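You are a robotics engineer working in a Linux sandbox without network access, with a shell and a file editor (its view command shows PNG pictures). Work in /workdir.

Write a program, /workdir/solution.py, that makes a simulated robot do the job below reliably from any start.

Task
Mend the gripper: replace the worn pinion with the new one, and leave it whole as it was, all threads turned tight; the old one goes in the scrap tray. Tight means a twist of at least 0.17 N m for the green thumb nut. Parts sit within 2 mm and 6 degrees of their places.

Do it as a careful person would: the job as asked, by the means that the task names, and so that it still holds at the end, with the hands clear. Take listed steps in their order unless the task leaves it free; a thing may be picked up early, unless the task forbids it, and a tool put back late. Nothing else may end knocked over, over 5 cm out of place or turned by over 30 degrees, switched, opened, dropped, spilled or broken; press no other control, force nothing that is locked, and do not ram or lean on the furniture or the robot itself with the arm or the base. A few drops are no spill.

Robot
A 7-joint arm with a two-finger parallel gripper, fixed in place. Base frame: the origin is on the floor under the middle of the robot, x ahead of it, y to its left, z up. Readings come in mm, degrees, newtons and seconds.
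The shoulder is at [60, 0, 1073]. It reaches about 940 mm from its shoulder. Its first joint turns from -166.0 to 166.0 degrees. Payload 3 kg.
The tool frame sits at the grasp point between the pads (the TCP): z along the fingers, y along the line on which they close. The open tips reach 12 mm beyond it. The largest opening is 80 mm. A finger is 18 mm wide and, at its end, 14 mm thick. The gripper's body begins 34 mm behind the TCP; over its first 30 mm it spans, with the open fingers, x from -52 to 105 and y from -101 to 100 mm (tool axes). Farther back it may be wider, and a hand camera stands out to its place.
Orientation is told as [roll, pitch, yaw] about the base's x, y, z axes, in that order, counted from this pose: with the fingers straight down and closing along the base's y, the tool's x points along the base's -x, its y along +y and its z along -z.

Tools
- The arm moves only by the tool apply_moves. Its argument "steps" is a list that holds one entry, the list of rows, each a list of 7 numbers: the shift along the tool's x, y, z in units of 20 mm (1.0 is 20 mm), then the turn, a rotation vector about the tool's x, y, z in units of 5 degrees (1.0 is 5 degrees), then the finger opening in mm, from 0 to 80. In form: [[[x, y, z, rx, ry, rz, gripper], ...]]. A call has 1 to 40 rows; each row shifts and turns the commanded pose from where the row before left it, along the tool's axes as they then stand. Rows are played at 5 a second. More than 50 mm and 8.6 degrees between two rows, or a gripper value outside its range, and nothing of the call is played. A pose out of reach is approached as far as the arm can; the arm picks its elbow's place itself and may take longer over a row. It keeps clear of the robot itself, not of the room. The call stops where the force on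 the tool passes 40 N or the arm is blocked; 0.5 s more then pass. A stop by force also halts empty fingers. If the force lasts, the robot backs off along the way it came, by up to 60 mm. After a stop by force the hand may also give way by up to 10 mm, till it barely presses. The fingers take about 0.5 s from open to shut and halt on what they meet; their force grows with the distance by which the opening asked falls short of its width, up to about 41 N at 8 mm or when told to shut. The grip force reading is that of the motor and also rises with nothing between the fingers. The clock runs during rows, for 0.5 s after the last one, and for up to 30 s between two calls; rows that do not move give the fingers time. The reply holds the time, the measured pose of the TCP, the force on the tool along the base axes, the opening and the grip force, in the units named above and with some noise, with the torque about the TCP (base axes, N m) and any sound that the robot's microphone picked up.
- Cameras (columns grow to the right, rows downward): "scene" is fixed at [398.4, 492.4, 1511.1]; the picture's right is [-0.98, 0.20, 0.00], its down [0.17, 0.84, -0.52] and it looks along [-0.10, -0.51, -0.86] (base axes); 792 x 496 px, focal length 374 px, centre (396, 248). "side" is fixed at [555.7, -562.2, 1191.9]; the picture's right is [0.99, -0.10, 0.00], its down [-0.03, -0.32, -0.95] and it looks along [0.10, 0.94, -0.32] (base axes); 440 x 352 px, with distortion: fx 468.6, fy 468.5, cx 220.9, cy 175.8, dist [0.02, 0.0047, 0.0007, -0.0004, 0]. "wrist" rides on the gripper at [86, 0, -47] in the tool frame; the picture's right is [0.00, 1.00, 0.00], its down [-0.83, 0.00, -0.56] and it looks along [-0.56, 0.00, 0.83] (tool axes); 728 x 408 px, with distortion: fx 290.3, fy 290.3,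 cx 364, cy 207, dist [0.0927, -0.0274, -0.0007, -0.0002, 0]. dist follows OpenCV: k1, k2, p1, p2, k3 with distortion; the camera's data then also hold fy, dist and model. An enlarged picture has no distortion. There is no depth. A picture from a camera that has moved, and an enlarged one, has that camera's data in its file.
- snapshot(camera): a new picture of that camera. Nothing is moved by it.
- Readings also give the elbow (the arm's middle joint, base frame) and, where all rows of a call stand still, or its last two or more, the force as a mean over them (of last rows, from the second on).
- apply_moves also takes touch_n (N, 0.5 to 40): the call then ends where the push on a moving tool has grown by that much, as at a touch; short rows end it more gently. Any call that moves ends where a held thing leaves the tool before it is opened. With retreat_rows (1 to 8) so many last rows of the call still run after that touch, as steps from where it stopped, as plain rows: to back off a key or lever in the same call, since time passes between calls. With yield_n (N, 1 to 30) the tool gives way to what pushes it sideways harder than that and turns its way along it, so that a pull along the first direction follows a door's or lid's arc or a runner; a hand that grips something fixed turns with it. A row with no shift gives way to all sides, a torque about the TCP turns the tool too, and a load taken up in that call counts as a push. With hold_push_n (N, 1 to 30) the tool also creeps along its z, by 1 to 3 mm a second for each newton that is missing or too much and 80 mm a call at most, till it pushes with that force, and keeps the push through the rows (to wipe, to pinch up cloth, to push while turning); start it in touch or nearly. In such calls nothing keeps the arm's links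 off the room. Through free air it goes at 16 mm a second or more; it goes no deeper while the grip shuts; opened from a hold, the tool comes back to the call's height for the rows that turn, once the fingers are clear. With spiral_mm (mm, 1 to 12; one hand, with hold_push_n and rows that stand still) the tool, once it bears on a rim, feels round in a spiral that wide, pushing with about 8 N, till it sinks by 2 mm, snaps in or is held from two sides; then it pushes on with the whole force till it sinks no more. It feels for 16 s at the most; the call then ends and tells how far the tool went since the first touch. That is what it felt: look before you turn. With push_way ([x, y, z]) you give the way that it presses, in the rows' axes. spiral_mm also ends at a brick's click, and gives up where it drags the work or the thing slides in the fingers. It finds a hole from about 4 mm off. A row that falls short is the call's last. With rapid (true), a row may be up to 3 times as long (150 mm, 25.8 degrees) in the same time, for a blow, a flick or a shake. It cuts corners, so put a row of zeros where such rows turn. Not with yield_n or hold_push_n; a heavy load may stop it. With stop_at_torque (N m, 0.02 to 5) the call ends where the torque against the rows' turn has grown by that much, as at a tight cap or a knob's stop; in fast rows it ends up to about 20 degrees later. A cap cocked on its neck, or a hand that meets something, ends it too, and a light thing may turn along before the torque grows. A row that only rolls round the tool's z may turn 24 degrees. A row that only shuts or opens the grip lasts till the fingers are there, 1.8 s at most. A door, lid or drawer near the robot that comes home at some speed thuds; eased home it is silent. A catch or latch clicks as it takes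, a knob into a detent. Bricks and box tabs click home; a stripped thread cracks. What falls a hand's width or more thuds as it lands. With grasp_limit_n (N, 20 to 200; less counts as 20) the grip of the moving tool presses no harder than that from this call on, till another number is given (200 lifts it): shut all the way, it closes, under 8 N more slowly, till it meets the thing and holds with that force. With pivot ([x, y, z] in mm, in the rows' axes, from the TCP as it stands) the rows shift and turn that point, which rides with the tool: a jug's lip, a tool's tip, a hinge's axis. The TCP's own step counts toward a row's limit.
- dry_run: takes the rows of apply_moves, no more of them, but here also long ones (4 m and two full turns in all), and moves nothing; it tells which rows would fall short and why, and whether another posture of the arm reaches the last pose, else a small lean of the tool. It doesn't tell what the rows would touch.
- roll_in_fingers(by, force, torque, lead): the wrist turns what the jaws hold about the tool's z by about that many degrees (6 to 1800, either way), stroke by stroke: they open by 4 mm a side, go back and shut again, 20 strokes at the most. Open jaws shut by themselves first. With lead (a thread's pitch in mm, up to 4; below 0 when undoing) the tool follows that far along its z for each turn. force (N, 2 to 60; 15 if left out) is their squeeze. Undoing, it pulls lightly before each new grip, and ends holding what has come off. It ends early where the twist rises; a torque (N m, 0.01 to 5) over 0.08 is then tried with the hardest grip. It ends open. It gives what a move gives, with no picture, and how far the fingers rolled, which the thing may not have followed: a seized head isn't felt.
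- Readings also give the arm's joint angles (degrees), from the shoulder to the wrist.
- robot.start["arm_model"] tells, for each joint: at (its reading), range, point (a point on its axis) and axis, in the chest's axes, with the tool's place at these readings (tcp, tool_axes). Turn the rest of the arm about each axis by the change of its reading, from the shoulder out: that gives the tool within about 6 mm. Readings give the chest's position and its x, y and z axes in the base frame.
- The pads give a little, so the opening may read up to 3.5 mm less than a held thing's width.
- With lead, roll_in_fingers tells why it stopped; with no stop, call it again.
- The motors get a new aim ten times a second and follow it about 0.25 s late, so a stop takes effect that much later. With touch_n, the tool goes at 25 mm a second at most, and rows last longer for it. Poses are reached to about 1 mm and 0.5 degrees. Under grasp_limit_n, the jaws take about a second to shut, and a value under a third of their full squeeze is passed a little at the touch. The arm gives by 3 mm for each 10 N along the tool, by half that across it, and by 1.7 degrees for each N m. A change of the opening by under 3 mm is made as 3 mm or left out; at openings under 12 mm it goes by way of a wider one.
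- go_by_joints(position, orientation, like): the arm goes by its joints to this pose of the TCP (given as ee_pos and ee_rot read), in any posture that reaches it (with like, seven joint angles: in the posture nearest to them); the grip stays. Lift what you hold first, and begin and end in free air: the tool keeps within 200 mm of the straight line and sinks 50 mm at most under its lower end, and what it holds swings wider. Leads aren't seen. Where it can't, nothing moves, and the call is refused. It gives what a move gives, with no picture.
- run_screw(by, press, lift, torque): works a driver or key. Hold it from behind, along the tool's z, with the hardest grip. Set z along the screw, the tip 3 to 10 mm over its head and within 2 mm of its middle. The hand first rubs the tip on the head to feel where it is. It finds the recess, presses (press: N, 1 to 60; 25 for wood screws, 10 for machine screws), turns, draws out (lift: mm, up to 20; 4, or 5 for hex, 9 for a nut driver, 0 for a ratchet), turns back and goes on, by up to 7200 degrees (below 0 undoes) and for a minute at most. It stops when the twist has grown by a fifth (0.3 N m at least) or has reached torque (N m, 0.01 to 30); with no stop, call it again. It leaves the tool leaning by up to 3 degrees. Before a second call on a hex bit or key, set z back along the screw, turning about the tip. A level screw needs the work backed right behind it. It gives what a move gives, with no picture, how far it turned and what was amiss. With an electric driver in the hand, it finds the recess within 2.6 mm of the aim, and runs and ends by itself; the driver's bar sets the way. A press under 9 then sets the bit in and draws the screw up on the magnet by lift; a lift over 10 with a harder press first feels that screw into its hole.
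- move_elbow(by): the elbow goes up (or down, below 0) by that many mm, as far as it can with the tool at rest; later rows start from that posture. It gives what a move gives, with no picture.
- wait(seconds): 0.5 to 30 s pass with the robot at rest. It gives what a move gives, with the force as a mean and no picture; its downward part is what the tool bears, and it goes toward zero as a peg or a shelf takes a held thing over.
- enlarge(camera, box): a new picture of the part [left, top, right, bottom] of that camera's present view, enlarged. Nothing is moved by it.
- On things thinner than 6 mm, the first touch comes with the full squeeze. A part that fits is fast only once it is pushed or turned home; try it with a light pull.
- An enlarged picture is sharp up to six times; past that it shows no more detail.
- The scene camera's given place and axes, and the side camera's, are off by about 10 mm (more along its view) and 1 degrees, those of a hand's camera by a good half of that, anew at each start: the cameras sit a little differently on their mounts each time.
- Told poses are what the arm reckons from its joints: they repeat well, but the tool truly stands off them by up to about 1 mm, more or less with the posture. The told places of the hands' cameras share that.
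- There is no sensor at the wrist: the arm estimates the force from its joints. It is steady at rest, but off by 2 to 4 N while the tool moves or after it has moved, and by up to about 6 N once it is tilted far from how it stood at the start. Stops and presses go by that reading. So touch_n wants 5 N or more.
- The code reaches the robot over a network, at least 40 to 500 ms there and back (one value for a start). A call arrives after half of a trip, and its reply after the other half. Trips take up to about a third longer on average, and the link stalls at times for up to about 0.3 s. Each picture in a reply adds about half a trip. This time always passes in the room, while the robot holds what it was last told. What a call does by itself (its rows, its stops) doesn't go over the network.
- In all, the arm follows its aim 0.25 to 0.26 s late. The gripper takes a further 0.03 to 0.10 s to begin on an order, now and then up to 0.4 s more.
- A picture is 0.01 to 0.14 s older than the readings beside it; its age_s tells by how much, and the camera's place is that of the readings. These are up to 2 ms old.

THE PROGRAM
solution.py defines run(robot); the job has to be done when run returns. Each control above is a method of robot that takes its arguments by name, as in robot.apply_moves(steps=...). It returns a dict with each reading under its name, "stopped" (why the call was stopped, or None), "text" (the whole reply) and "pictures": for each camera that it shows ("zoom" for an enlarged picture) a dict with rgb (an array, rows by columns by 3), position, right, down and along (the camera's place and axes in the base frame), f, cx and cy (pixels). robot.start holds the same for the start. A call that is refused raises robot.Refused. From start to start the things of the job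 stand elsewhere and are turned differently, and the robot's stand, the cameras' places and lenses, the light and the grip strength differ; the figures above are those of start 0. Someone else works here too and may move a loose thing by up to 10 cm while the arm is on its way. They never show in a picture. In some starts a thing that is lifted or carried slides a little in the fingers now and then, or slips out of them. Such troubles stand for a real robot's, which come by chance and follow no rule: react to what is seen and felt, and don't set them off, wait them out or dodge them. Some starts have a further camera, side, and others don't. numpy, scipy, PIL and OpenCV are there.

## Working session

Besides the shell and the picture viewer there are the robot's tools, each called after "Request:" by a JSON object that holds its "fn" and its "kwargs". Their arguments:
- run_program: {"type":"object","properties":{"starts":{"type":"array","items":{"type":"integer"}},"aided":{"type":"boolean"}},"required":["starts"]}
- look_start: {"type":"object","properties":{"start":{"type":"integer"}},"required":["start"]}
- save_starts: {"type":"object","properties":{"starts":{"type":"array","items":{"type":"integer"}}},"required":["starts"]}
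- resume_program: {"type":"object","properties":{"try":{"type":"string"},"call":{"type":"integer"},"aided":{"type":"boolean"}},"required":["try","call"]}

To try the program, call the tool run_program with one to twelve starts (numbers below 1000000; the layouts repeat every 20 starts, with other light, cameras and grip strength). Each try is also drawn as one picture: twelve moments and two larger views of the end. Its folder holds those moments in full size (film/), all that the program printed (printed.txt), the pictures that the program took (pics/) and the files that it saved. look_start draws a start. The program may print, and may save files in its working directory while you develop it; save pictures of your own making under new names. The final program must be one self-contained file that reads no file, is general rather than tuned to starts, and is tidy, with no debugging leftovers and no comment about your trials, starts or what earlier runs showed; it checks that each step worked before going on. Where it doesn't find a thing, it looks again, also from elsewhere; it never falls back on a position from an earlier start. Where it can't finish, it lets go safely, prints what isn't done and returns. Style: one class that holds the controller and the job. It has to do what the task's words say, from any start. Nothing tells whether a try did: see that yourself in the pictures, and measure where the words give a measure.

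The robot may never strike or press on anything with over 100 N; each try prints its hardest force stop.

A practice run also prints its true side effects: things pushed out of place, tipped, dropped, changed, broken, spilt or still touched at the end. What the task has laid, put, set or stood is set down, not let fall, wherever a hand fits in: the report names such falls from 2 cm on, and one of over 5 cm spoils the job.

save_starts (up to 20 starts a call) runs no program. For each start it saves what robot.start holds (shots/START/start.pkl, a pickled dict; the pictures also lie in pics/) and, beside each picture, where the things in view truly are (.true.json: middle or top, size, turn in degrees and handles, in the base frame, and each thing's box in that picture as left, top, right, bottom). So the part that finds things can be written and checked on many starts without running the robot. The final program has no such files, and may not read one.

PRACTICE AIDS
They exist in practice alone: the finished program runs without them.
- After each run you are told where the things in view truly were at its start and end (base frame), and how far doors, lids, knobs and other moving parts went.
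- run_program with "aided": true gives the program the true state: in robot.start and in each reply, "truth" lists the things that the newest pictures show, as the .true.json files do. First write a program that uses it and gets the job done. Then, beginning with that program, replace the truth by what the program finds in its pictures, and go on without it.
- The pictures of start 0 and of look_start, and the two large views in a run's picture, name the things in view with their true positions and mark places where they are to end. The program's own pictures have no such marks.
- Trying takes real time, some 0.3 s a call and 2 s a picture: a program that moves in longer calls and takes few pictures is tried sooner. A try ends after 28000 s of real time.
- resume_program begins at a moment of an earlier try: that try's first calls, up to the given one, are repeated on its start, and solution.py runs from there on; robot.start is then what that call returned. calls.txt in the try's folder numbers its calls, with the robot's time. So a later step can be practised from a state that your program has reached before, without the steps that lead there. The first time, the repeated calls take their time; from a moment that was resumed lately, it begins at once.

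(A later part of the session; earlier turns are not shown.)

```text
go 139 | t: 91.3; ee_pos: [563.3, 223.6, 899.3]; ee_rot: [0.0, -0.2, -20.9]; contact_force: [0.9, 0.9, -0.8]; moment: [0.02, 0.13, 0.01]; grip_width: 33.8; finger_force: 0.1; joint angles: [80.6, 27.2, -57.2, 125.5, 33.4, 43.9, 22.1]; joints allow a turn about the tool's z of: [110.0, -250.0]

start 9: the program ran to its end; ended at 82 s after 72 calls; force stops 0; side effects: none; picture: runs/010_start9/film.png
truly, at the start (base frame, mm): gripper jaw middle [575.0, 291.0, 811.0], turned -45.0 degrees; gripper jaw middle [549.0, 296.0, 811.0], turned 135.0 degrees; pinion middle [520.0, 459.0, 731.0], turned 164.0 degrees; brass collar middle [562.0, 294.0, 804.0], turned -45.0 degrees; gripper bridge middle [562.0, 294.0, 810.0], turned -45.0 degrees; green thumb nut middle [528.0, 260.0, 822.0], turned -45.0 degrees; green thumb nut middle [596.0, 328.0, 822.0], turned -45.0 degrees; worn pinion middle [562.0, 294.0, 789.0], turned -45.0 degrees; scrap top [732.0, 152.0, 724.0], turned -45.0 degrees; scrap tray middle [732.0, 152.0, 734.0], turned -45.0 degrees
truly, at the end (base frame, mm): gripper jaw middle [575.0, 291.0, 811.0], turned -45.0 degrees; gripper jaw middle [549.0, 296.0, 811.0], turned 135.0 degrees; pinion middle [520.0, 459.0, 731.0], turned 164.0 degrees; brass collar middle [562.0, 294.0, 804.0], turned -45.0 degrees; gripper bridge middle [562.0, 294.0, 810.0], turned -45.0 degrees; green thumb nut middle [528.0, 260.0, 822.0], turned -76.0 degrees; green thumb nut middle [596.0, 328.0, 822.0], turned -45.0 degrees; worn pinion middle [562.0, 294.0, 789.0], turned -45.0 degrees; scrap top [732.0, 152.0, 724.0], turned -45.0 degrees; scrap tray middle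 [732.0, 152.0, 734.0], turned -45.0 degrees; gripper leaflet middle [699.0, 537.0, 853.0], turned -31.0 degrees; USB cable connector middle [629.0, -124.0, 723.0], turned -135.0 degrees
rce: [0.07, 0.87, -1.87]; moment: [-0.15, -0.04, 0.19]; grip_width: 22.6; finger_force: 41.4; joint angles: [43.4, 22.3, -13.5, 129.7, 10.8, 29.2, 8.9]; joints allow a turn about the tool's z of: [140.0, -270.0]
TW 12.5 0.19 [(-62.0, [816.0, 829.0])] None
spin 116 | t: 76.3; ee_pos: [528.4, 260.0, 830.4]; ee_rot: [0.0, 0.3, 9.4]; contact_force: [-0.6, 0.1, -0.6]; mean force: [0.27, 0.49, -1.43]; moment: [-0.14, 0.02, 0.18]; grip_width: 22.6; finger_force: 40.7; joint angles: [43.9, 22.4, -14.0, 129.7, 11.2, 29.2, 11.7]; joints allow a turn about the tool's z of: [140.0, -270.0]
TW 9.4 0.18 [(-65.0, [816.0, 829.0])] None
spin 118 | t: 77.5; ee_pos: [528.3, 259.9, 830.4]; ee_rot: [0.1, 0.3, -0.6]; contact_force: [0.5, 0.6, 0.7]; mean force: [0.48, 0.32, 0.53]; moment: [-0.22, 0.12, 0.3]; grip_width: 22.6; finger_force: 40.9; joint angles: [45.6, 22.5, -15.6, 129.7, 12.6, 29.2, 20.6]; joints allow a turn about the tool's z of: [130.0, -280.0]
TW -0.6 0.3 [(-72.0, [816.0, 829.0])] None
spin 120 | t: 78.6; ee_pos: [528.3, 259.9, 830.4]; ee_rot: [0.1, 0.3, -10.4]; contact_force: [1.1, 0.0, -0.1]; mean force: [0.38, -0.63, -0.19]; moment: [0.11, 0.1, 0.19]; grip_width: 22.6; finger_force: 40.9; joint angles: [47.3, 22.7, -17.2, 129.7, 13.9, 29.3, 29.5]; joints allow a turn about the tool's z of: [120.0, -290.0]
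TW -10.4 0.19 [(-76.0, [816.0, 829.0])] None
spin 122 | t: 79.8; ee_pos: [528.2, 259.8, 830.4]; ee_rot: [0.1, 0.3, -20.7]; contact_force: [-0.3, 0.8, 0.6]; mean force: [0.95, 1.06, -0.17]; moment: [-0.09, 0.08, 0.09]; grip_width: 22.6; finger_force: 41.0; joint angles: [49.1, 23.0, -18.9, 129.7, 15.4, 29.5, 38.8]; joints allow a turn about the tool's z of: [110.0, -300.0]
TW -20.7 0.09 [(-76.0, [816.0, 829.0])] None
go 123 | t: 80.8; ee_pos: [528.2, 259.8, 830.4]; ee_rot: [0.1, 0.3, -20.7]; contact_force: [1.2, 1.2, -0.3]; mean force: [1.21, 1.4, -0.37]; moment: [-0.08, 0.08, 0.06]; grip_width: 33.9; finger_force: 0.2; joint angles: [49.1, 23.0, -18.9, 129.7, 15.4, 29.5, 38.8]; joints allow a turn about the tool's z of: [110.0, -300.0]
   TRUTH green thumb nut [528.0, 260.0, 822.0] y-76.0 t0 [816.0, 829.0] ; green thumb nut [596.0, 328.0, 822.0] y-45.0 t0 [816.0, 829.0]
go 125 | t: 82.1; ee_pos: [528.5, 259.5, 900.5]; ee_rot: [-0.1, 0.1, -20.8]; contact_force: [0.2, 2.3, -0.5]; moment: [-0.3, 0.0, 0.0]; grip_width: 33.9; finger_force: 0.0; joint angles: [51.5, 13.7, -22.3, 129.9, 8.4, 37.9, 43.9]; joints allow a turn about the tool's z of: [110.0, -260.0]

start 13: the program ran to its end; ended at 114 s after 72 calls; force stops 0; side effects: none; picture: runs/010_start13/film.png
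truly, at the start (base frame, mm): gripper jaw middle [646.0, 362.0, 811.0], turned -45.0 degrees; gripper jaw middle [620.0, 367.0, 811.0], turned 135.0 degrees; pinion middle [536.0, 390.0, 731.0], turned -163.0 degrees; brass collar middle [633.0, 364.0, 804.0], turned -45.0 degrees; gripper bridge middle [633.0, 364.0, 810.0], turned -45.0 degrees; green thumb nut middle [599.0, 330.0, 822.0], turned -45.0 degrees; green thumb nut middle [667.0, 398.0, 822.0], turned -45.0 degrees; worn pinion middle [633.0, 364.0, 789.0], turned -45.0 degrees; scrap top [803.0, 223.0, 724.0], turned -45.0 degrees
truly, at the end (base frame, mm): gripper jaw middle [646.0, 362.0, 811.0], turned -45.0 degrees; gripper jaw middle [620.0, 367.0, 811.0], turned 135.0 degrees; pinion middle [536.0, 390.0, 731.0], turned -163.0 degrees; brass collar middle [633.0, 364.0, 804.0], turned -45.0 degrees; gripper bridge middle [633.0, 364.0, 810.0], turned -45.0 degrees; green thumb nut middle [599.0, 330.0, 822.0], turned -76.0 degrees; green thumb nut middle [667.0, 398.0, 822.0], turned -45.0 degrees; worn pinion middle [633.0, 364.0, 789.0], turned -45.0 degrees; scrap top [803.0, 223.0, 724.0], turned -45.0 degrees; gripper leaflet middle [721.0, 566.0, 853.0], turned -42.0 degrees; scrap tray middle [803.0, 223.0, 734.0], turned -45.0 degrees; USB cable connector middle [699.0, -53.0, 723.0], turned -135.0 degrees
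1.67]; moment: [-0.46, -0.21, 0.4]; grip_width: 22.4; finger_force: 39.3; joint angles: [51.6, 36.0, -21.1, 107.8, 19.6, 40.0, 6.4]; joints allow a turn about the tool's z of: [130.0, -260.0]
TW 12.5 0.4 [(-62.0, [816.0, 829.0])] None
spin 146 | t: 104.5; ee_pos: [598.7, 330.1, 829.8]; ee_rot: [0.0, 0.4, 9.3]; contact_force: [-1.4, -0.2, 0.0]; mean force: [-0.56, 0.11, 0.27]; moment: [-0.13, -0.33, 0.28]; grip_width: 22.4; finger_force: 38.8; joint angles: [52.1, 36.2, -21.7, 107.8, 20.0, 40.1, 9.4]; joints allow a turn about the tool's z of: [130.0, -260.0]
TW 9.3 0.28 [(-65.0, [816.0, 829.0])] None
spin 150 | t: 106.1; ee_pos: [598.7, 330.1, 829.9]; ee_rot: [0.0, 0.3, -0.4]; contact_force: [-0.7, 1.4, 0.9]; mean force: [-1.37, 1.25, 0.84]; moment: [-0.02, -0.3, 0.45]; grip_width: 22.6; finger_force: 38.5; joint angles: [53.5, 36.5, -23.2, 107.7, 21.6, 40.3, 18.1]; joints allow a turn about the tool's z of: [120.0, -270.0]
TW -0.4 0.45 [(-72.0, [816.0, 829.0])] None
spin 153 | t: 107.6; ee_pos: [599.4, 329.9, 830.1]; ee_rot: [0.0, 0.3, -10.5]; contact_force: [0.7, 2.4, 0.0]; mean force: [-0.55, 2.22, 0.11]; moment: [-0.18, -0.36, 0.43]; grip_width: 23.0; finger_force: 38.8; joint angles: [55.0, 36.9, -24.8, 107.5, 23.1, 40.7, 27.2]; joints allow a turn about the tool's z of: [110.0, -280.0]
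TW -10.5 0.43 [(-76.0, [816.0, 829.0])] None
spin 156 | t: 109.1; ee_pos: [598.9, 330.1, 830.3]; ee_rot: [0.0, 0.4, -20.9]; contact_force: [-1.1, 3.5, 0.1]; mean force: [-1.55, 2.91, 0.15]; moment: [-0.29, -0.13, 0.06]; grip_width: 22.8; finger_force: 39.2; joint angles: [56.5, 37.3, -26.4, 107.5, 24.8, 41.0, 36.6]; joints allow a turn about the tool's z of: [100.0, -290.0]
TW -20.9 0.06 [(-76.0, [816.0, 829.0])] None
go 158 | t: 111.2; ee_pos: [599.3, 329.9, 829.5]; ee_rot: [-0.1, -0.1, -20.9]; contact_force: [-0.2, 1.6, 0.3]; mean force: [-0.98, 2.56, -0.4]; moment: [-0.3, -0.41, 0.09]; grip_width: 33.8; finger_force: 0.1; joint angles: [56.8, 37.5, -26.6, 107.6, 24.5, 40.6, 36.9]; joints allow a turn about the tool's z of: [100.0, -290.0]
   TRUTH green thumb nut [599.0, 330.0, 822.0] y-76.0 t0 [816.0, 829.0] ; green thumb nut [667.0, 398.0, 822.0] y-45.0 t0 [816.0, 829.0]
go 161 | t: 113.4; ee_pos: [599.1, 329.6, 899.7]; ee_rot: [-0.1, -0.1, -20.9]; contact_force: [-0.6, 1.4, 1.1]; moment: [-0.19, -0.16, 0.01]; grip_width: 33.8; finger_force: 0.3; joint angles: [60.4, 30.4, -31.4, 108.0, 20.8, 47.4, 39.1]; joints allow a turn about the tool's z of: [100.0, -290.0]

start 15: the program ran to its end; ended at 84 s after 72 calls; force stops 0; side effects: none; picture: runs/010_start15/film.png
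truly, at the start (base frame, mm): gripper jaw middle [575.0, 291.0, 811.0], turned -45.0 degrees; gripper jaw middle [549.0, 296.0, 811.0], turned 135.0 degrees; pinion middle [455.0, 175.0, 731.0], turned 8.0 degrees; gripper bridge middle [562.0, 293.0, 810.0], turned -45.0 degrees; green thumb nut middle [528.0, 260.0, 822.0], turned -45.0 degrees; green thumb nut middle [596.0, 327.0, 822.0], turned -45.0 degrees; worn pinion middle [562.0, 293.0, 789.0], turned -45.0 degrees; scrap top [651.0, 350.0, 724.0], turned 149.0 degrees
truly, at the end (base frame, mm): gripper jaw middle [575.0, 291.0, 811.0], turned -45.0 degrees; gripper jaw middle [549.0, 296.0, 811.0], turned 135.0 degrees; pinion middle [455.0, 175.0, 731.0], turned 8.0 degrees; gripper bridge middle [562.0, 293.0, 810.0], turned -45.0 degrees; green thumb nut middle [528.0, 260.0, 822.0], turned -77.0 degrees; green thumb nut middle [596.0, 327.0, 822.0], turned -45.0 degrees; worn pinion middle [562.0, 293.0, 789.0], turned -45.0 degrees; scrap top [651.0, 350.0, 724.0], turned 149.0 degrees; scrap tray middle [651.0, 350.0, 734.0], turned 149.0 degrees; gripper leaflet middle [698.0, 549.0, 853.0], turned -48.0 degrees; USB cable connector middle [629.0, -124.0, 723.0], turned -135.0 degrees
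0.05]; moment: [0.09, -0.02, 0.02]; grip_width: 22.6; finger_force: 43.5; joint angles: [38.9, 21.9, -9.4, 130.2, 7.3, 28.3, 11.8]; joints allow a turn about the tool's z of: [140.0, -270.0]
TW 12.1 0.02 [(-63.0, [816.0, 829.0])] None
spin 121 | t: 78.2; ee_pos: [527.8, 259.0, 829.8]; ee_rot: [0.0, -0.1, 9.0]; contact_force: [0.3, -0.9, -0.1]; mean force: [-0.07, -1.28, 0.02]; moment: [0.1, -0.05, 0.16]; grip_width: 22.6; finger_force: 44.0; joint angles: [41.4, 22.1, -11.7, 130.2, 9.1, 28.3, 13.5]; joints allow a turn about the tool's z of: [140.0, -270.0]
TW 9.0 0.16 [(-65.0, [816.0, 829.0])] None
spin 123 | t: 79.5; ee_pos: [528.0, 258.7, 829.9]; ee_rot: [0.0, -0.1, -0.7]; contact_force: [-0.9, -0.2, 0.9]; mean force: [-0.69, -0.28, 0.88]; moment: [0.12, -0.12, 0.14]; grip_width: 22.6; finger_force: 43.5; joint angles: [43.2, 22.2, -13.3, 130.2, 10.4, 28.5, 22.4]; joints allow a turn about the tool's z of: [130.0, -280.0]
TW -0.7 0.14 [(-73.0, [816.0, 829.0])] None
spin 126 | t: 80.7; ee_pos: [528.0, 258.9, 829.9]; ee_rot: [0.0, -0.2, -10.6]; contact_force: [0.6, 0.8, 0.2]; mean force: [-0.54, -0.27, 0.39]; moment: [-0.36, 0.13, 0.18]; grip_width: 22.6; finger_force: 44.4; joint angles: [45.0, 22.4, -15.0, 130.1, 11.7, 28.5, 31.4]; joints allow a turn about the tool's z of: [120.0, -290.0]
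TW -10.6 0.18 [(-77.0, [816.0, 829.0])] None
spin 128 | t: 81.9; ee_pos: [528.0, 259.0, 830.0]; ee_rot: [0.0, -0.2, -21.0]; contact_force: [-0.7, 0.3, -0.1]; mean force: [-0.87, -0.17, -0.08]; moment: [-0.16, 0.1, 0.16]; grip_width: 22.9; finger_force: 44.2; joint angles: [46.9, 22.6, -16.8, 130.1, 13.1, 28.7, 40.9]; joints allow a turn about the tool's z of: [110.0, -300.0]
TW -21.0 0.16 [(-78.0, [816.0, 829.0])] None
go 129 | t: 83.0; ee_pos: [528.0, 259.0, 830.0]; ee_rot: [0.0, -0.2, -21.0]; contact_force: [-0.5, -0.4, -0.3]; mean force: [-0.62, -0.32, -0.35]; moment: [-0.06, 0.05, 0.01]; grip_width: 33.9; finger_force: 0.1; joint angles: [46.9, 22.6, -16.8, 130.1, 13.1, 28.7, 40.9]; joints allow a turn about the tool's z of: [110.0, -300.0]
   TRUTH green thumb nut [528.0, 260.0, 822.0] y-77.0 t0 [816.0, 829.0] ; green thumb nut [596.0, 327.0, 822.0] y-45.0 t0 [816.0, 829.0]
go 131 | t: 84.2; ee_pos: [527.5, 259.3, 900.0]; ee_rot: [0.0, -0.2, -21.1]; contact_force: [0.2, 0.6, -0.2]; moment: [-0.15, 0.02, 0.03]; grip_width: 33.9; finger_force: 0.0; joint angles: [49.0, 13.3, -19.8, 130.4, 7.1, 37.1, 45.1]; joints allow a turn about the tool's z of: [110.0, -260.0]

start 16: the program ran to its end; ended at 97 s after 72 calls; force stops 0; side effects: none; picture: runs/010_start16/film.png
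truly, at the start (base frame, mm): gripper jaw middle [575.0, 291.0, 811.0], turned -45.0 degrees; gripper jaw middle [549.0, 296.0, 811.0], turned 135.0 degrees; pinion middle [479.0, 323.0, 731.0], turned -115.0 degrees; brass collar middle [562.0, 294.0, 804.0], turned -45.0 degrees; gripper bridge middle [562.0, 294.0, 810.0], turned -45.0 degrees; green thumb nut middle [528.0, 260.0, 822.0], turned -45.0 degrees; green thumb nut middle [596.0, 328.0, 822.0], turned -45.0 degrees; worn pinion middle [562.0, 294.0, 789.0], turned -45.0 degrees; scrap top [732.0, 152.0, 724.0], turned -45.0 degrees
truly, at the end (base frame, mm): gripper jaw middle [575.0, 291.0, 811.0], turned -45.0 degrees; gripper jaw middle [549.0, 296.0, 811.0], turned 135.0 degrees; pinion middle [479.0, 323.0, 731.0], turned -115.0 degrees; brass collar middle [562.0, 294.0, 804.0], turned -45.0 degrees; gripper bridge middle [562.0, 294.0, 810.0], turned -45.0 degrees; green thumb nut middle [528.0, 260.0, 822.0], turned -75.0 degrees; green thumb nut middle [596.0, 328.0, 822.0], turned -45.0 degrees; worn pinion middle [562.0, 294.0, 789.0], turned -45.0 degrees; scrap top [732.0, 152.0, 724.0], turned -45.0 degrees; scrap tray middle [732.0, 152.0, 734.0], turned -45.0 degrees; gripper leaflet middle [733.0, 535.0, 853.0], turned -44.0 degrees; USB cable connector middle [629.0, -124.0, 723.0], turned -135.0 degrees
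[0.0, -3.75, 1.17]; moment: [0.19, 0.07, 0.14]; grip_width: 22.5; finger_force: 36.6; joint angles: [72.4, 29.4, -41.2, 128.2, 35.4, 34.0, -7.4]; joints allow a turn about the tool's z of: [140.0, -270.0]
TW 12.0 0.14 [(-62.0, [816.0, 829.0])] None
spin 130 | t: 90.2; ee_pos: [528.4, 259.3, 829.9]; ee_rot: [0.0, -0.1, 9.0]; contact_force: [4.1, -2.0, 0.0]; mean force: [4.11, -1.96, 0.19]; moment: [-0.05, 0.36, 0.26]; grip_width: 22.5; finger_force: 37.0; joint angles: [74.1, 30.2, -42.9, 128.1, 37.1, 34.4, -5.5]; joints allow a turn about the tool's z of: [140.0, -270.0]
TW 9.0 0.26 [(-65.0, [816.0, 829.0])] None
spin 133 | t: 91.5; ee_pos: [528.4, 259.3, 829.8]; ee_rot: [-0.1, -0.1, -0.8]; contact_force: [3.1, -1.2, 0.7]; mean force: [3.76, -1.33, 0.8]; moment: [-0.21, 0.29, 0.2]; grip_width: 22.5; finger_force: 37.2; joint angles: [75.6, 30.9, -44.3, 128.0, 38.4, 35.0, 3.5]; joints allow a turn about the tool's z of: [130.0, -280.0]
TW -0.8 0.2 [(-72.0, [816.0, 829.0])] None
spin 135 | t: 92.9; ee_pos: [528.5, 259.3, 829.9]; ee_rot: [-0.1, -0.1, -10.6]; contact_force: [1.6, -1.7, 0.5]; mean force: [0.67, -1.61, 0.54]; moment: [0.01, 0.15, 0.22]; grip_width: 23.0; finger_force: 37.2; joint angles: [76.9, 31.7, -45.6, 127.8, 39.8, 35.7, 12.4]; joints allow a turn about the tool's z of: [120.0, -290.0]
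TW -10.6 0.22 [(-75.0, [816.0, 829.0])] None
spin 138 | t: 94.3; ee_pos: [527.9, 259.6, 829.8]; ee_rot: [0.0, -0.1, -20.9]; contact_force: [2.2, -0.5, 1.1]; mean force: [2.36, -0.65, 1.05]; moment: [0.01, 0.35, 0.04]; grip_width: 23.0; finger_force: 37.2; joint angles: [78.3, 32.4, -47.0, 127.7, 41.4, 36.2, 21.7]; joints allow a turn about the tool's z of: [110.0, -300.0]
TW -20.9 0.04 [(-75.0, [816.0, 829.0])] None
go 139 | t: 95.4; ee_pos: [527.6, 260.4, 829.8]; ee_rot: [0.0, -0.1, -21.0]; contact_force: [1.4, 0.8, 0.2]; mean force: [1.72, 0.61, 0.39]; moment: [0.09, 0.32, 0.01]; grip_width: 33.9; finger_force: 0.0; joint angles: [78.3, 32.5, -46.9, 127.6, 41.4, 36.3, 21.9]; joints allow a turn about the tool's z of: [110.0, -300.0]
   TRUTH green thumb nut [528.0, 260.0, 822.0] y-75.0 t0 [816.0, 829.0] ; green thumb nut [596.0, 328.0, 822.0] y-45.0 t0 [816.0, 829.0]
go 142 | t: 97.0; ee_pos: [528.1, 260.2, 899.4]; ee_rot: [0.0, -0.1, -20.9]; contact_force: [1.2, 0.8, -0.4]; moment: [0.06, 0.33, -0.09]; grip_width: 33.9; finger_force: 0.1; joint angles: [87.2, 24.3, -58.1, 128.7, 31.2, 42.2, 28.4]; joints allow a turn about the tool's z of: [110.0, -250.0]

start 17: the program crashed; ended at 37 s after 31 calls; force stops 0; side effects: none; picture: runs/010_start17/film.png
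truly, at the start (base frame, mm): gripper jaw middle [717.0, 362.0, 811.0], turned -45.0 degrees; gripper jaw middle [690.0, 367.0, 811.0], turned 135.0 degrees; pinion middle [698.0, 218.0, 731.0], turned -86.0 degrees; brass collar middle [704.0, 364.0, 804.0], turned -45.0 degrees; gripper bridge middle [704.0, 364.0, 810.0], turned -45.0 degrees; green thumb nut middle [670.0, 330.0, 822.0], turned -45.0 degrees; green thumb nut middle [737.0, 398.0, 822.0], turned -45.0 degrees; worn pinion middle [704.0, 364.0, 789.0], turned -45.0 degrees; scrap top [873.0, 223.0, 724.0], turned -45.0 degrees; USB cable connector middle [770.0, -53.0, 723.0], turned -135.0 degrees
truly, at the end (base frame, mm): gripper jaw middle [717.0, 362.0, 811.0], turned -45.0 degrees; gripper jaw middle [690.0, 367.0, 811.0], turned 135.0 degrees; pinion middle [698.0, 218.0, 731.0], turned -86.0 degrees; brass collar middle [704.0, 364.0, 804.0], turned -45.0 degrees; gripper bridge middle [704.0, 364.0, 810.0], turned -45.0 degrees; green thumb nut middle [670.0, 330.0, 822.0], turned -45.0 degrees; green thumb nut middle [737.0, 398.0, 822.0], turned -45.0 degrees; worn pinion middle [704.0, 364.0, 789.0], turned -45.0 degrees; scrap top [873.0, 223.0, 724.0], turned -45.0 degrees; scrap tray middle [873.0, 223.0, 734.0], turned -45.0 degrees; gripper leaflet middle [931.0, 512.0, 853.0], turned -64.0 degrees; USB cable connector middle [846.0, -46.0, 723.0], turned 45.0 degrees; USB cable middle [849.0, -56.0, 722.0]; USB cable connector middle [770.0, -53.0, 723.0], turned -135.0 degrees; ream of paper middle [1131.0, 99.0, 746.0], turned -145.0 degrees
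, -14.1]; joints allow a turn about the tool's z of: [150.0, -210.0]
go 40 | t: 31.1; ee_pos: [703.4, 363.4, 841.4]; ee_rot: [-0.1, 0.0, 45.1]; contact_force: [0.6, -2.9, 3.6]; moment: [0.28, 0.17, 0.09]; grip_width: 0.0; finger_force: 30.9; joint angles: [27.7, 49.9, 2.4, 77.2, -2.4, 53.0, -14.4]; joints allow a turn about the tool's z of: [150.0, -210.0]; stopped in row 12: the force on the tool changed by as much as was asked; the commanded pose now lies on the row's line, as far along as the tool got
go 42 | t: 32.3; ee_pos: [703.5, 363.4, 841.4]; ee_rot: [-0.1, 0.0, 45.1]; contact_force: [0.7, -2.7, 3.1]; mean force: [0.73, -2.73, 3.21]; moment: [0.28, 0.15, 0.08]; grip_width: 0.0; finger_force: 30.7; joint angles: [27.7, 49.9, 2.4, 77.2, -2.4, 52.9, -14.4]; joints allow a turn about the tool's z of: [150.0, -210.0]
go 46 | t: 33.7; ee_pos: [704.4, 364.3, 900.3]; ee_rot: [-0.1, 0.0, 45.1]; contact_force: [2.5, -2.1, -0.5]; moment: [0.25, 0.26, 0.16]; grip_width: 0.0; finger_force: 30.8; joint angles: [27.5, 45.0, 2.8, 76.6, -2.4, 58.3, -14.4]; joints allow a turn about the tool's z of: [150.0, -210.0]
go 48 | t: 35.0; ee_pos: [726.4, 246.6, 899.7]; ee_rot: [0.0, -0.2, 45.2]; contact_force: [1.4, -2.0, -0.2]; moment: [0.11, 0.37, 0.0]; grip_width: 34.0; finger_force: 0.0; joint angles: [18.7, 39.1, 2.0, 87.1, -1.4, 53.7, -24.1]; joints allow a turn about the tool's z of: [160.0, -200.0]
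go 52 | t: 37.0; ee_pos: [833.4, 229.0, 900.1]; ee_rot: [-0.1, 0.0, 45.1]; contact_force: [1.7, -2.0, 1.2]; moment: [-0.06, 0.27, 0.09]; grip_width: 34.0; finger_force: 0.1; joint angles: [16.1, 71.1, 1.3, 29.5, -1.3, 79.3, -28.3]; out of reach, approached as far as the arm can: row 3 (row 3: the arm is stretched; short by 3.0 mm and 0.0 degrees); joints allow a turn about the tool's z of: [150.0, -180.0]
Traceback (most recent call last):
  File "solution.py", line 80, in run
    a.go(at(s,900)); a.snap('tray')
    ~~~~^^^^^^^^^^^
  File "solution.py", line 35, in go
    if 'out of reach' in r['text'] or (r['stopped'] and not ('touch_n' in kw or 'stop_at_torque' in kw)): raise RuntimeError('stopped')
                                                                                                          ^^^^^^^^^^^^^^^^^^^^^^^^^^^^^
RuntimeError: stopped

start 19: the program crashed; ended at 36 s after 28 calls; force stops 0; side effects: none; picture: runs/010_start19/film.png
truly, at the start (base frame, mm): gripper jaw middle [646.0, 433.0, 811.0], turned -45.0 degrees; gripper jaw middle [620.0, 437.0, 811.0], turned 135.0 degrees; pinion middle [524.0, 626.0, 731.0], turned -91.0 degrees; gripper bridge middle [633.0, 435.0, 810.0], turned -45.0 degrees; green thumb nut middle [599.0, 401.0, 822.0], turned -45.0 degrees; green thumb nut middle [667.0, 469.0, 822.0], turned -45.0 degrees; worn pinion middle [633.0, 435.0, 789.0], turned -45.0 degrees; scrap top [803.0, 293.0, 724.0], turned -45.0 degrees
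truly, at the end (base frame, mm): gripper jaw middle [646.0, 433.0, 811.0], turned -45.0 degrees; gripper jaw middle [620.0, 437.0, 811.0], turned 135.0 degrees; pinion middle [524.0, 626.0, 731.0], turned -91.0 degrees; gripper bridge middle [633.0, 435.0, 810.0], turned -45.0 degrees; green thumb nut middle [599.0, 401.0, 822.0], turned -45.0 degrees; green thumb nut middle [667.0, 469.0, 822.0], turned -45.0 degrees; worn pinion middle [633.0, 435.0, 789.0], turned -45.0 degrees; scrap top [803.0, 293.0, 724.0], turned -45.0 degrees; gripper leaflet middle [877.0, 562.0, 853.0], turned -43.0 degrees
z of: [310.0, -60.0]
go 36 | t: 27.8; ee_pos: [632.5, 435.5, 851.4]; ee_rot: [0.1, 0.1, 44.8]; contact_force: [0.4, -0.6, 0.4]; moment: [-0.06, -0.05, -0.02]; grip_width: 0.0; finger_force: 31.1; joint angles: [44.8, 45.6, -9.6, 83.9, 9.0, 51.3, -12.4]; joints allow a turn about the tool's z of: [150.0, -220.0]
go 40 | t: 31.1; ee_pos: [632.2, 434.9, 841.8]; ee_rot: [0.1, 0.2, 45.0]; contact_force: [1.2, 0.7, 0.8]; moment: [-0.21, 0.16, 0.0]; grip_width: 0.0; finger_force: 31.2; joint angles: [45.9, 46.6, -11.0, 83.9, 10.5, 50.6, -13.5]; joints allow a turn about the tool's z of: [150.0, -220.0]; stopped in row 13: the force on the tool changed by as much as was asked; the commanded pose now lies on the row's line, as far along as the tool got
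go 42 | t: 32.2; ee_pos: [632.2, 434.9, 841.8]; ee_rot: [-0.3, -0.1, 45.0]; contact_force: [1.8, 1.0, 0.9]; mean force: [1.68, 0.9, 0.87]; moment: [-0.21, 0.24, -0.02]; grip_width: 0.0; finger_force: 31.0; joint angles: [46.2, 46.5, -11.2, 84.3, 10.3, 50.1, -13.2]; joints allow a turn about the tool's z of: [150.0, -220.0]
go 44 | t: 33.4; ee_pos: [632.1, 435.1, 899.4]; ee_rot: [-0.3, -0.1, 45.0]; contact_force: [1.3, 0.4, -1.3]; moment: [0.0, 0.27, 0.04]; grip_width: 0.0; finger_force: 31.6; joint angles: [46.4, 41.3, -11.6, 84.2, 8.9, 55.3, -12.5]; joints allow a turn about the tool's z of: [150.0, -220.0]
go 46 | t: 35.5; ee_pos: [557.9, 635.6, 899.9]; ee_rot: [-0.2, -0.2, 45.1]; contact_force: [0.7, 0.4, -0.2]; moment: [-0.02, 0.17, 0.18]; grip_width: 34.0; finger_force: 0.1; joint angles: [53.8, 73.1, -6.9, 26.3, 6.4, 80.6, 5.7]; out of reach, approached as far as the arm can: row 6 (row 6: the arm is stretched; short by 20.0 mm and 0.0 degrees); joints allow a turn about the tool's z of: [110.0, -220.0]
Traceback (most recent call last):
  File "solution.py", line 78, in run
    a.go(at(s+u*40,900),g=34); a.snap('pin0'); a.zoom_at('pin1',s,35)
    ~~~~^^^^^^^^^^^^^^^^^^^^^
  File "solution.py", line 35, in go
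    if 'out of reach' in r['text'] or (r['stopped'] and not ('touch_n' in kw or 'stop_at_torque' in kw)): raise RuntimeError('stopped')
                                                                                                          ^^^^^^^^^^^^^^^^^^^^^^^^^^^^^
RuntimeError: stopped
```

```bash
cd /workdir; for s in 0 3; do grep TW runs/010_start$s/printed.txt | tr '\n' '|' | sed 's/TW//g; s/None//g; s/\.0\b//g'; echo; done; grep -il "sound\|crack" runs/010*/printed.txt
```

```text
 47.8 0.02 [(-42, [816, 829])] | 51 0.05 [(-39, [816, 829])] | 53.9 0.01 [(-36, [816, 829])] | 57 0.05 [(-33, [816, 829])] | 59.7 0.01 [(-30, [816, 829])] | 63 -0.03 [(-27, [816, 829])] | 65.7 -0.05 [(-24, [816, 829])] | 68.9 0 [(-21, [816, 829])] | 66.1 -0.01 [(-24, [816, 829])] | 63 0.03 [(-27, [816, 829])] | 59.9 0.06 [(-30, [816, 829])] | 57.1 0.09 [(-33, [816, 829])] | 53.9 0.03 [(-36, [816, 829])] | 50.9 0.08 [(-39, [816, 829])] | 47.9 0.04 [(-42, [816, 829])] | 44.9 0.05 [(-45, [816, 829])] | 41.9 0.03 [(-48, [816, 829])] | 39 0.06 [(-51, [816, 829])] | 36.2 0.01 [(-54, [816, 829])] | 33.2 -0.01 [(-57, [816, 829])] | 30.3 0 [(-60, [816, 829])] | 27.4 0.02 [(-61, [816, 829])] | 24.1 0.07 [(-62, [816, 829])] | 21.2 0.08 [(-62, [816, 829])] | 17.9 0.06 [(-62, [816, 829])] | 15 0.17 [(-62, [816, 829])] | 12.2 0.21 [(-63, [816, 829])] | 9.4 0.15 [(-65, [816, 829])] | -0.6 0.29 [(-73, [816, 829])] | -10.7 0.35 [(-76, [816, 829])] | -21 -0.03 [(-76, [816, 829])] |
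```

```bash
cd /workdir; ls; cat lib.py; echo ------; cat e6.py
```

```text
e1.py
e2.py
e3.py
e4.py
e5.py
e6.py
e7.py
lib.py
mont.py
pics
runs
short.py
shots
solution.py
start0
v
import numpy as np, cv2, pickle, time
T0=time.time()
from scipy.spatial.transform import Rotation as Rot
R0=np.diag([-1.,1.,-1.])
def rmat(rpy): return Rot.from_euler('xyz',rpy,degrees=True).as_matrix()@R0
Rz=lambda y:Rot.from_euler('z',y,degrees=True).as_matrix()
def proj(pic,P):
    d=np.array(P,float)-pic['position']; x=d@pic['right']/(d@pic['along']); y=d@pic['down']/(d@pic['along'])
    k=pic.get('dist')
    if k is not None:
        r2=x*x+y*y; f=1+k[0]*r2+k[1]*r2*r2; x,y=x*f,y*f
    return np.array([pic['cx']+pic['f']*x,pic['cy']+pic['f']*y])
class Arm:
    def __init__(s,robot,g=80):
        s.r=robot; s.last=robot.start; s.g=g; s.sync(); s.tr=None
    def log(s,tag,r):
        s.last=r
        print(tag,round(time.time()-T0),'|','; '.join(l for l in r['text'].split('\n') if not l.startswith(('chest','elbow'))))
    def sync(s):
        r=s.last; s.p=np.array(r['ee_pos'],float); s.R=rmat(r['ee_rot'])
        g=np.degrees(np.arctan2(s.p[1],s.p[0]-60))-r['joint angles'][6]
        s.yaw=r['ee_rot'][2]+360*np.round((g-r['ee_rot'][2])/360); s.tilt=np.array(r['ee_rot'][:2])
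    def go(s,p=None,yaw=None,g=None,tilt=(0,0),step=45,hold=0,tag='go',**kw):
        p=s.p if p is None else np.array(p,float); yaw=s.yaw if yaw is None else yaw; g=s.g if g is None else g; tilt=np.array(tilt,float)
        n=max(1,int(np.ceil(max(np.linalg.norm(p-s.p)/step,np.hypot(yaw-s.yaw,np.linalg.norm(tilt-s.tilt))/8.4))))
        rows=[];Rc=s.R
        for i in range(1,n+1):
            Rn=rmat([*(s.tilt+(tilt-s.tilt)*i/n),s.yaw+(yaw-s.yaw)*i/n])
            rows.append([float(x) for x in (*(Rc.T@(p-s.p)/n/20),*(Rot.from_matrix(Rc.T@Rn).as_rotvec(degrees=True)/5),g)]); Rc=Rn
        rows+=[[0,0,0,0,0,0,g]]*hold
        for i in range(0,len(rows),40):
            r=s.r.apply_moves(steps=[rows[i:i+40]],**kw); s.log(tag,r)
            if r['stopped']: break
        s.g=g
        if 'out of reach' in r['text'] or (r['stopped'] and not ('touch_n' in kw or 'stop_at_torque' in kw)): raise RuntimeError('stopped')
        if r['stopped'] or 'hold_push_n' in kw or 'yield_n' in kw: s.sync()
        else: s.p=p;s.R=Rc;s.yaw=yaw;s.tilt=tilt
        return r
    def spin(s,yaw,g=None,pre=0,post=0,rate=24,**kw):
        g=s.g if g is None else g
        d=s.yaw-yaw; n=int(np.ceil(abs(d)/rate))
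        r=s.r.apply_moves(steps=[[[0,0,0,0,0,0,g]]*pre+[[0,0,0,0,0,float(d/n/5),g]]*n+[[0,0,0,0,0,0,g]]*post],**kw); s.log('spin',r)
        s.R=s.R@Rz(d); s.yaw=yaw; s.g=g
        if 'out of reach' in r['text']: raise RuntimeError('reach')
        if r['stopped']: s.sync()
        return r
    def keep(s,name,pic):
        cv2.imwrite(name+'.png',pic['rgb'][...,::-1])
        pickle.dump(dict(pic=pic,pos=s.last['ee_pos'],rot=s.last['ee_rot'],truth=s.tr),open(name+'.pkl','wb'))
    def snap(s,name,cam='wrist'):
        r=s.r.snapshot(camera=cam); s.tr=r.get('truth'); s.keep(name,r['pictures'][cam]); return r['pictures'][cam]
    def zoom(s,name,box,cam='wrist'):
        r=s.r.enlarge(camera=cam,box=[int(b) for b in box]); s.tr=r.get('truth'); s.keep(name,r['pictures']['zoom']); return r['pictures']['zoom']
    def zoom_at(a,name,P,half=45):
        pic=dict(position=a.p+a.R@np.array([85.6,0,-48.2]),right=a.R@[0,1,0],down=a.R@[-.8266,0,-.5628],along=a.R@[-.5628,0,.8266],f=290.3,cx=364,cy=207,dist=[.0927,-.0274])
        q=proj(pic,P); x0=np.clip(q[0]-half*1.78,0,728-half*3.56); y0=np.clip(q[1]-half,0,408-2*half)
        return a.zoom(name,[x0,y0,x0+half*3.56,y0+2*half])
    def tp(a,names=None):
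        print('   TRUTH',' ; '.join(f"{t['name']} {t.get('centre')} y{t.get('yaw')} t{t.get('tilt')} {t.get('foot_top_z')}" for t in a.tr if 'centre' in t and 'USB' not in t['name'] and 'leaf' not in t['name'] and (names is None or any(n in t['name'] for n in names))))
------
def run(robot):
    a=Arm(robot)
    T=robot.start['truth']
    get=lambda n:[t for t in T if t['name']==n][0]
    b=get('gripper bridge'); c=np.array(b['centre']); yaw=b['yaw']+90; u=Rz(yaw)@[1,0,0]; v=Rz(yaw)@[0,1,0]
    az=np.degrees(np.arctan2(c[1],c[0]-60))
    at=lambda p,z:np.r_[p[:2],z]
    a.go(at(c,1050),yaw); a.snap('top'); a.tp()
    for i,(dy,z,off) in enumerate([(0,900,20),(-90,890,10),(0,940,-30),(90,890,10),(180,900,20)]):
        a.go(at(c+Rz(yaw+dy)@[off,0,0],z),yaw+dy); a.zoom_at(f'cal{i}',at(c,825),115)
    lo,hi=az-95,az+185
    spots={'n0':c+v*150+u*20,'n1':c+v*150+u*65,'br':c+v*170-u*75,'co':c+v*150-u*20}
    def lay(name,z,yw=yaw+90):
        s=spots[name]
        a.go(at(a.p,890)); a.go(at(s,890),yw); a.go(at(s,z+8)); a.go(at(s,z-4),step=2,touch_n=5)
        spots[name]=a.p.copy(); a.go(g=38); a.zoom_at(name+'_laid',a.p-[0,0,5],60 if name!='br' else 100); a.tp(); a.go(at(s,890))
    def take(name,yw=yaw+90):
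        s=spots[name]
        a.go(at(a.p,890)); a.go(at(s,890),yw,g=38); a.go(at(s,s[2]+45)); a.zoom_at(name+'_table',s-[0,0,5],45 if name!='br' else 110)
        a.go(s,step=15); a.go(g=0,grasp_limit_n=200); a.zoom_at(name+'_grip',a.p-[0,0,5],55 if name!='br' else 100); a.go(at(s,890))
    for name,n in (('n0',c-u*48),('n1',c+u*48)):
        a.go(at(n,880),lo+10,g=34); a.go(at(n,830),lo,step=15)
        for k in range(8):
            a.spin(hi,g=0,pre=1,grasp_limit_n=200 if k==0 else 25)
            if k<7: a.spin(lo,g=33,pre=1); a.go(a.p+[0,0,.78])
        a.go(a.p+[0,0,3],hold=3)
        a.go(a.p+[0,0,12],step=3)
        a.go(at(n,870)); a.spin(yaw+90)
        a.zoom_at(name+'_hand',a.p-[0,0,5],55)
        lay(name,734)
    a.go(at(c,880),yaw,g=34); a.zoom_at('bridge',c,100)
    a.go(at(c,830),step=15); a.go(g=0,grasp_limit_n=200)
    a.go(a.p+[0,0,24],step=3)
    a.zoom_at('bridge_up',c+[0,0,20],120)
    a.go(at(c,890))
    side=robot.start['pictures']['side']; q=proj(side,at(c,850))
    a.zoom('bridge_side',[q[0]-60,q[1]-50,q[0]+60,q[1]+50],cam='side'); a.tp()
    lay('br',760)
    a.go(at(c,880),yaw,g=34); a.zoom_at('open0',at(c,800),90)
    q=proj(side,at(c,800)); a.zoom('open_side',[q[0]-45,q[1]-36,q[0]+45,q[1]+36],cam='side')
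    a.go(at(c,860),yaw+90,g=32); a.zoom_at('open1',at(c,800),70)
    a.go(at(c,813),step=12); a.go(g=0); a.go(a.p+[0,0,20],step=3); a.zoom_at('co_hand',a.p-[0,0,15],70)
    lay('co',733)
    a.go(at(c+v*80,900),yaw+90,g=30); a.zoom_at('worn_top',at(c,790),60)
    a.go(at(c,860)); a.zoom_at('worn',at(c,790),60)
    a.go(at(c,803.5),step=12); a.go(g=0); a.go(a.p+[0,0,40],step=3); a.zoom_at('worn_hand',a.p-[0,0,20],80); a.tp()
    a.go(at(c+v*80,900)); a.zoom_at('empty_top',at(c,790),80)
    tr=get('scrap'); s=np.array(tr['top'])
    yw=tr['yaw']+90; yw+=180*np.round((yaw-yw)/180)
    a.go(at(s,900),yaw+90); a.go(at(s,757)); a.go(at(s,745),step=2,touch_n=5); a.go(g=30); a.go(at(s,900))
    p=get('pinion'); s=np.array(p['centre']); P=360/14
    yw=p['yaw']; yw+=P*np.round((yaw+90-yw)/P)   # tool x along the pinion's x
    a.go(at(s+Rz(yw)@[50,0,0],880),yw,g=34); a.zoom_at('pin_top',s,35)
    a.go(at(s,800)); a.zoom_at('pin_table',s,45)
    a.go(at(s,745.5),step=15); a.go(g=0); a.zoom_at('pin_grip',s,60); a.go(at(s,890))
    a.go(at(c,890),yaw+90); a.go(at(c,845)); a.zoom_at('pin_over',at(c,825),90)
    a.go(at(c,803),step=2,touch_n=8); a.tp()
    if a.p[2]>805: a.go(hold=3,hold_push_n=10,spiral_mm=3)
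    a.go(g=30); a.go(at(c,860)); a.zoom_at('pin_in',at(c,790),70); a.tp()
    take('co'); a.go(at(c,890)); a.go(at(c,835)); a.zoom_at('co_over',at(c,822),70); a.go(at(c,811),step=2,touch_n=8)
    if a.p[2]>815: a.go(hold=3,hold_push_n=10,spiral_mm=3)
    a.go(g=32); a.go(at(c,860)); a.zoom_at('co_in',at(c,800),70); a.tp()
    take('br'); a.go(at(c,890),yaw); a.go(at(c,855)); a.zoom_at('br_over',at(c,830),130); a.go(at(c,828),step=2,touch_n=8)
    if a.p[2]>832: a.go(hold=3,hold_push_n=10,spiral_mm=3)
    a.go(g=34); a.go(at(c,880)); a.zoom_at('br_in',at(c,815),100); a.tp()
    for name,n in (('n0',c-u*48),('n1',c+u*48)):
        take(name); a.go(at(n,890)); a.spin(hi); a.go(at(n,846)); a.zoom_at(name+'_over',at(n,832),70); a.go(at(n,832),step=1.5,touch_n=6); a.tp(['nut'])
        for k in range(7):
            a.spin(lo,g=0,pre=1 if k else 0,grasp_limit_n=25); a.spin(hi,g=33,pre=1); a.go(a.p-[0,0,.78])
            if k in (0,1,6): a.snap(f'{name}_k{k}'); a.tp(['nut'])
        if name=='n0':
            a.go(g=0,grasp_limit_n=200)
            for k in range(16): a.spin(a.yaw-17,rate=6,post=2)
            a.go(g=34)
        else:
            a.spin(az+45)
            r=robot.roll_in_fingers(by=720,force=20,lead=1.0,torque=0.3); a.log('roll',r); a.sync(); a.g=36
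        a.snap(f'{name}_end'); a.tp(['nut'])
        a.go(at(n,890))
```

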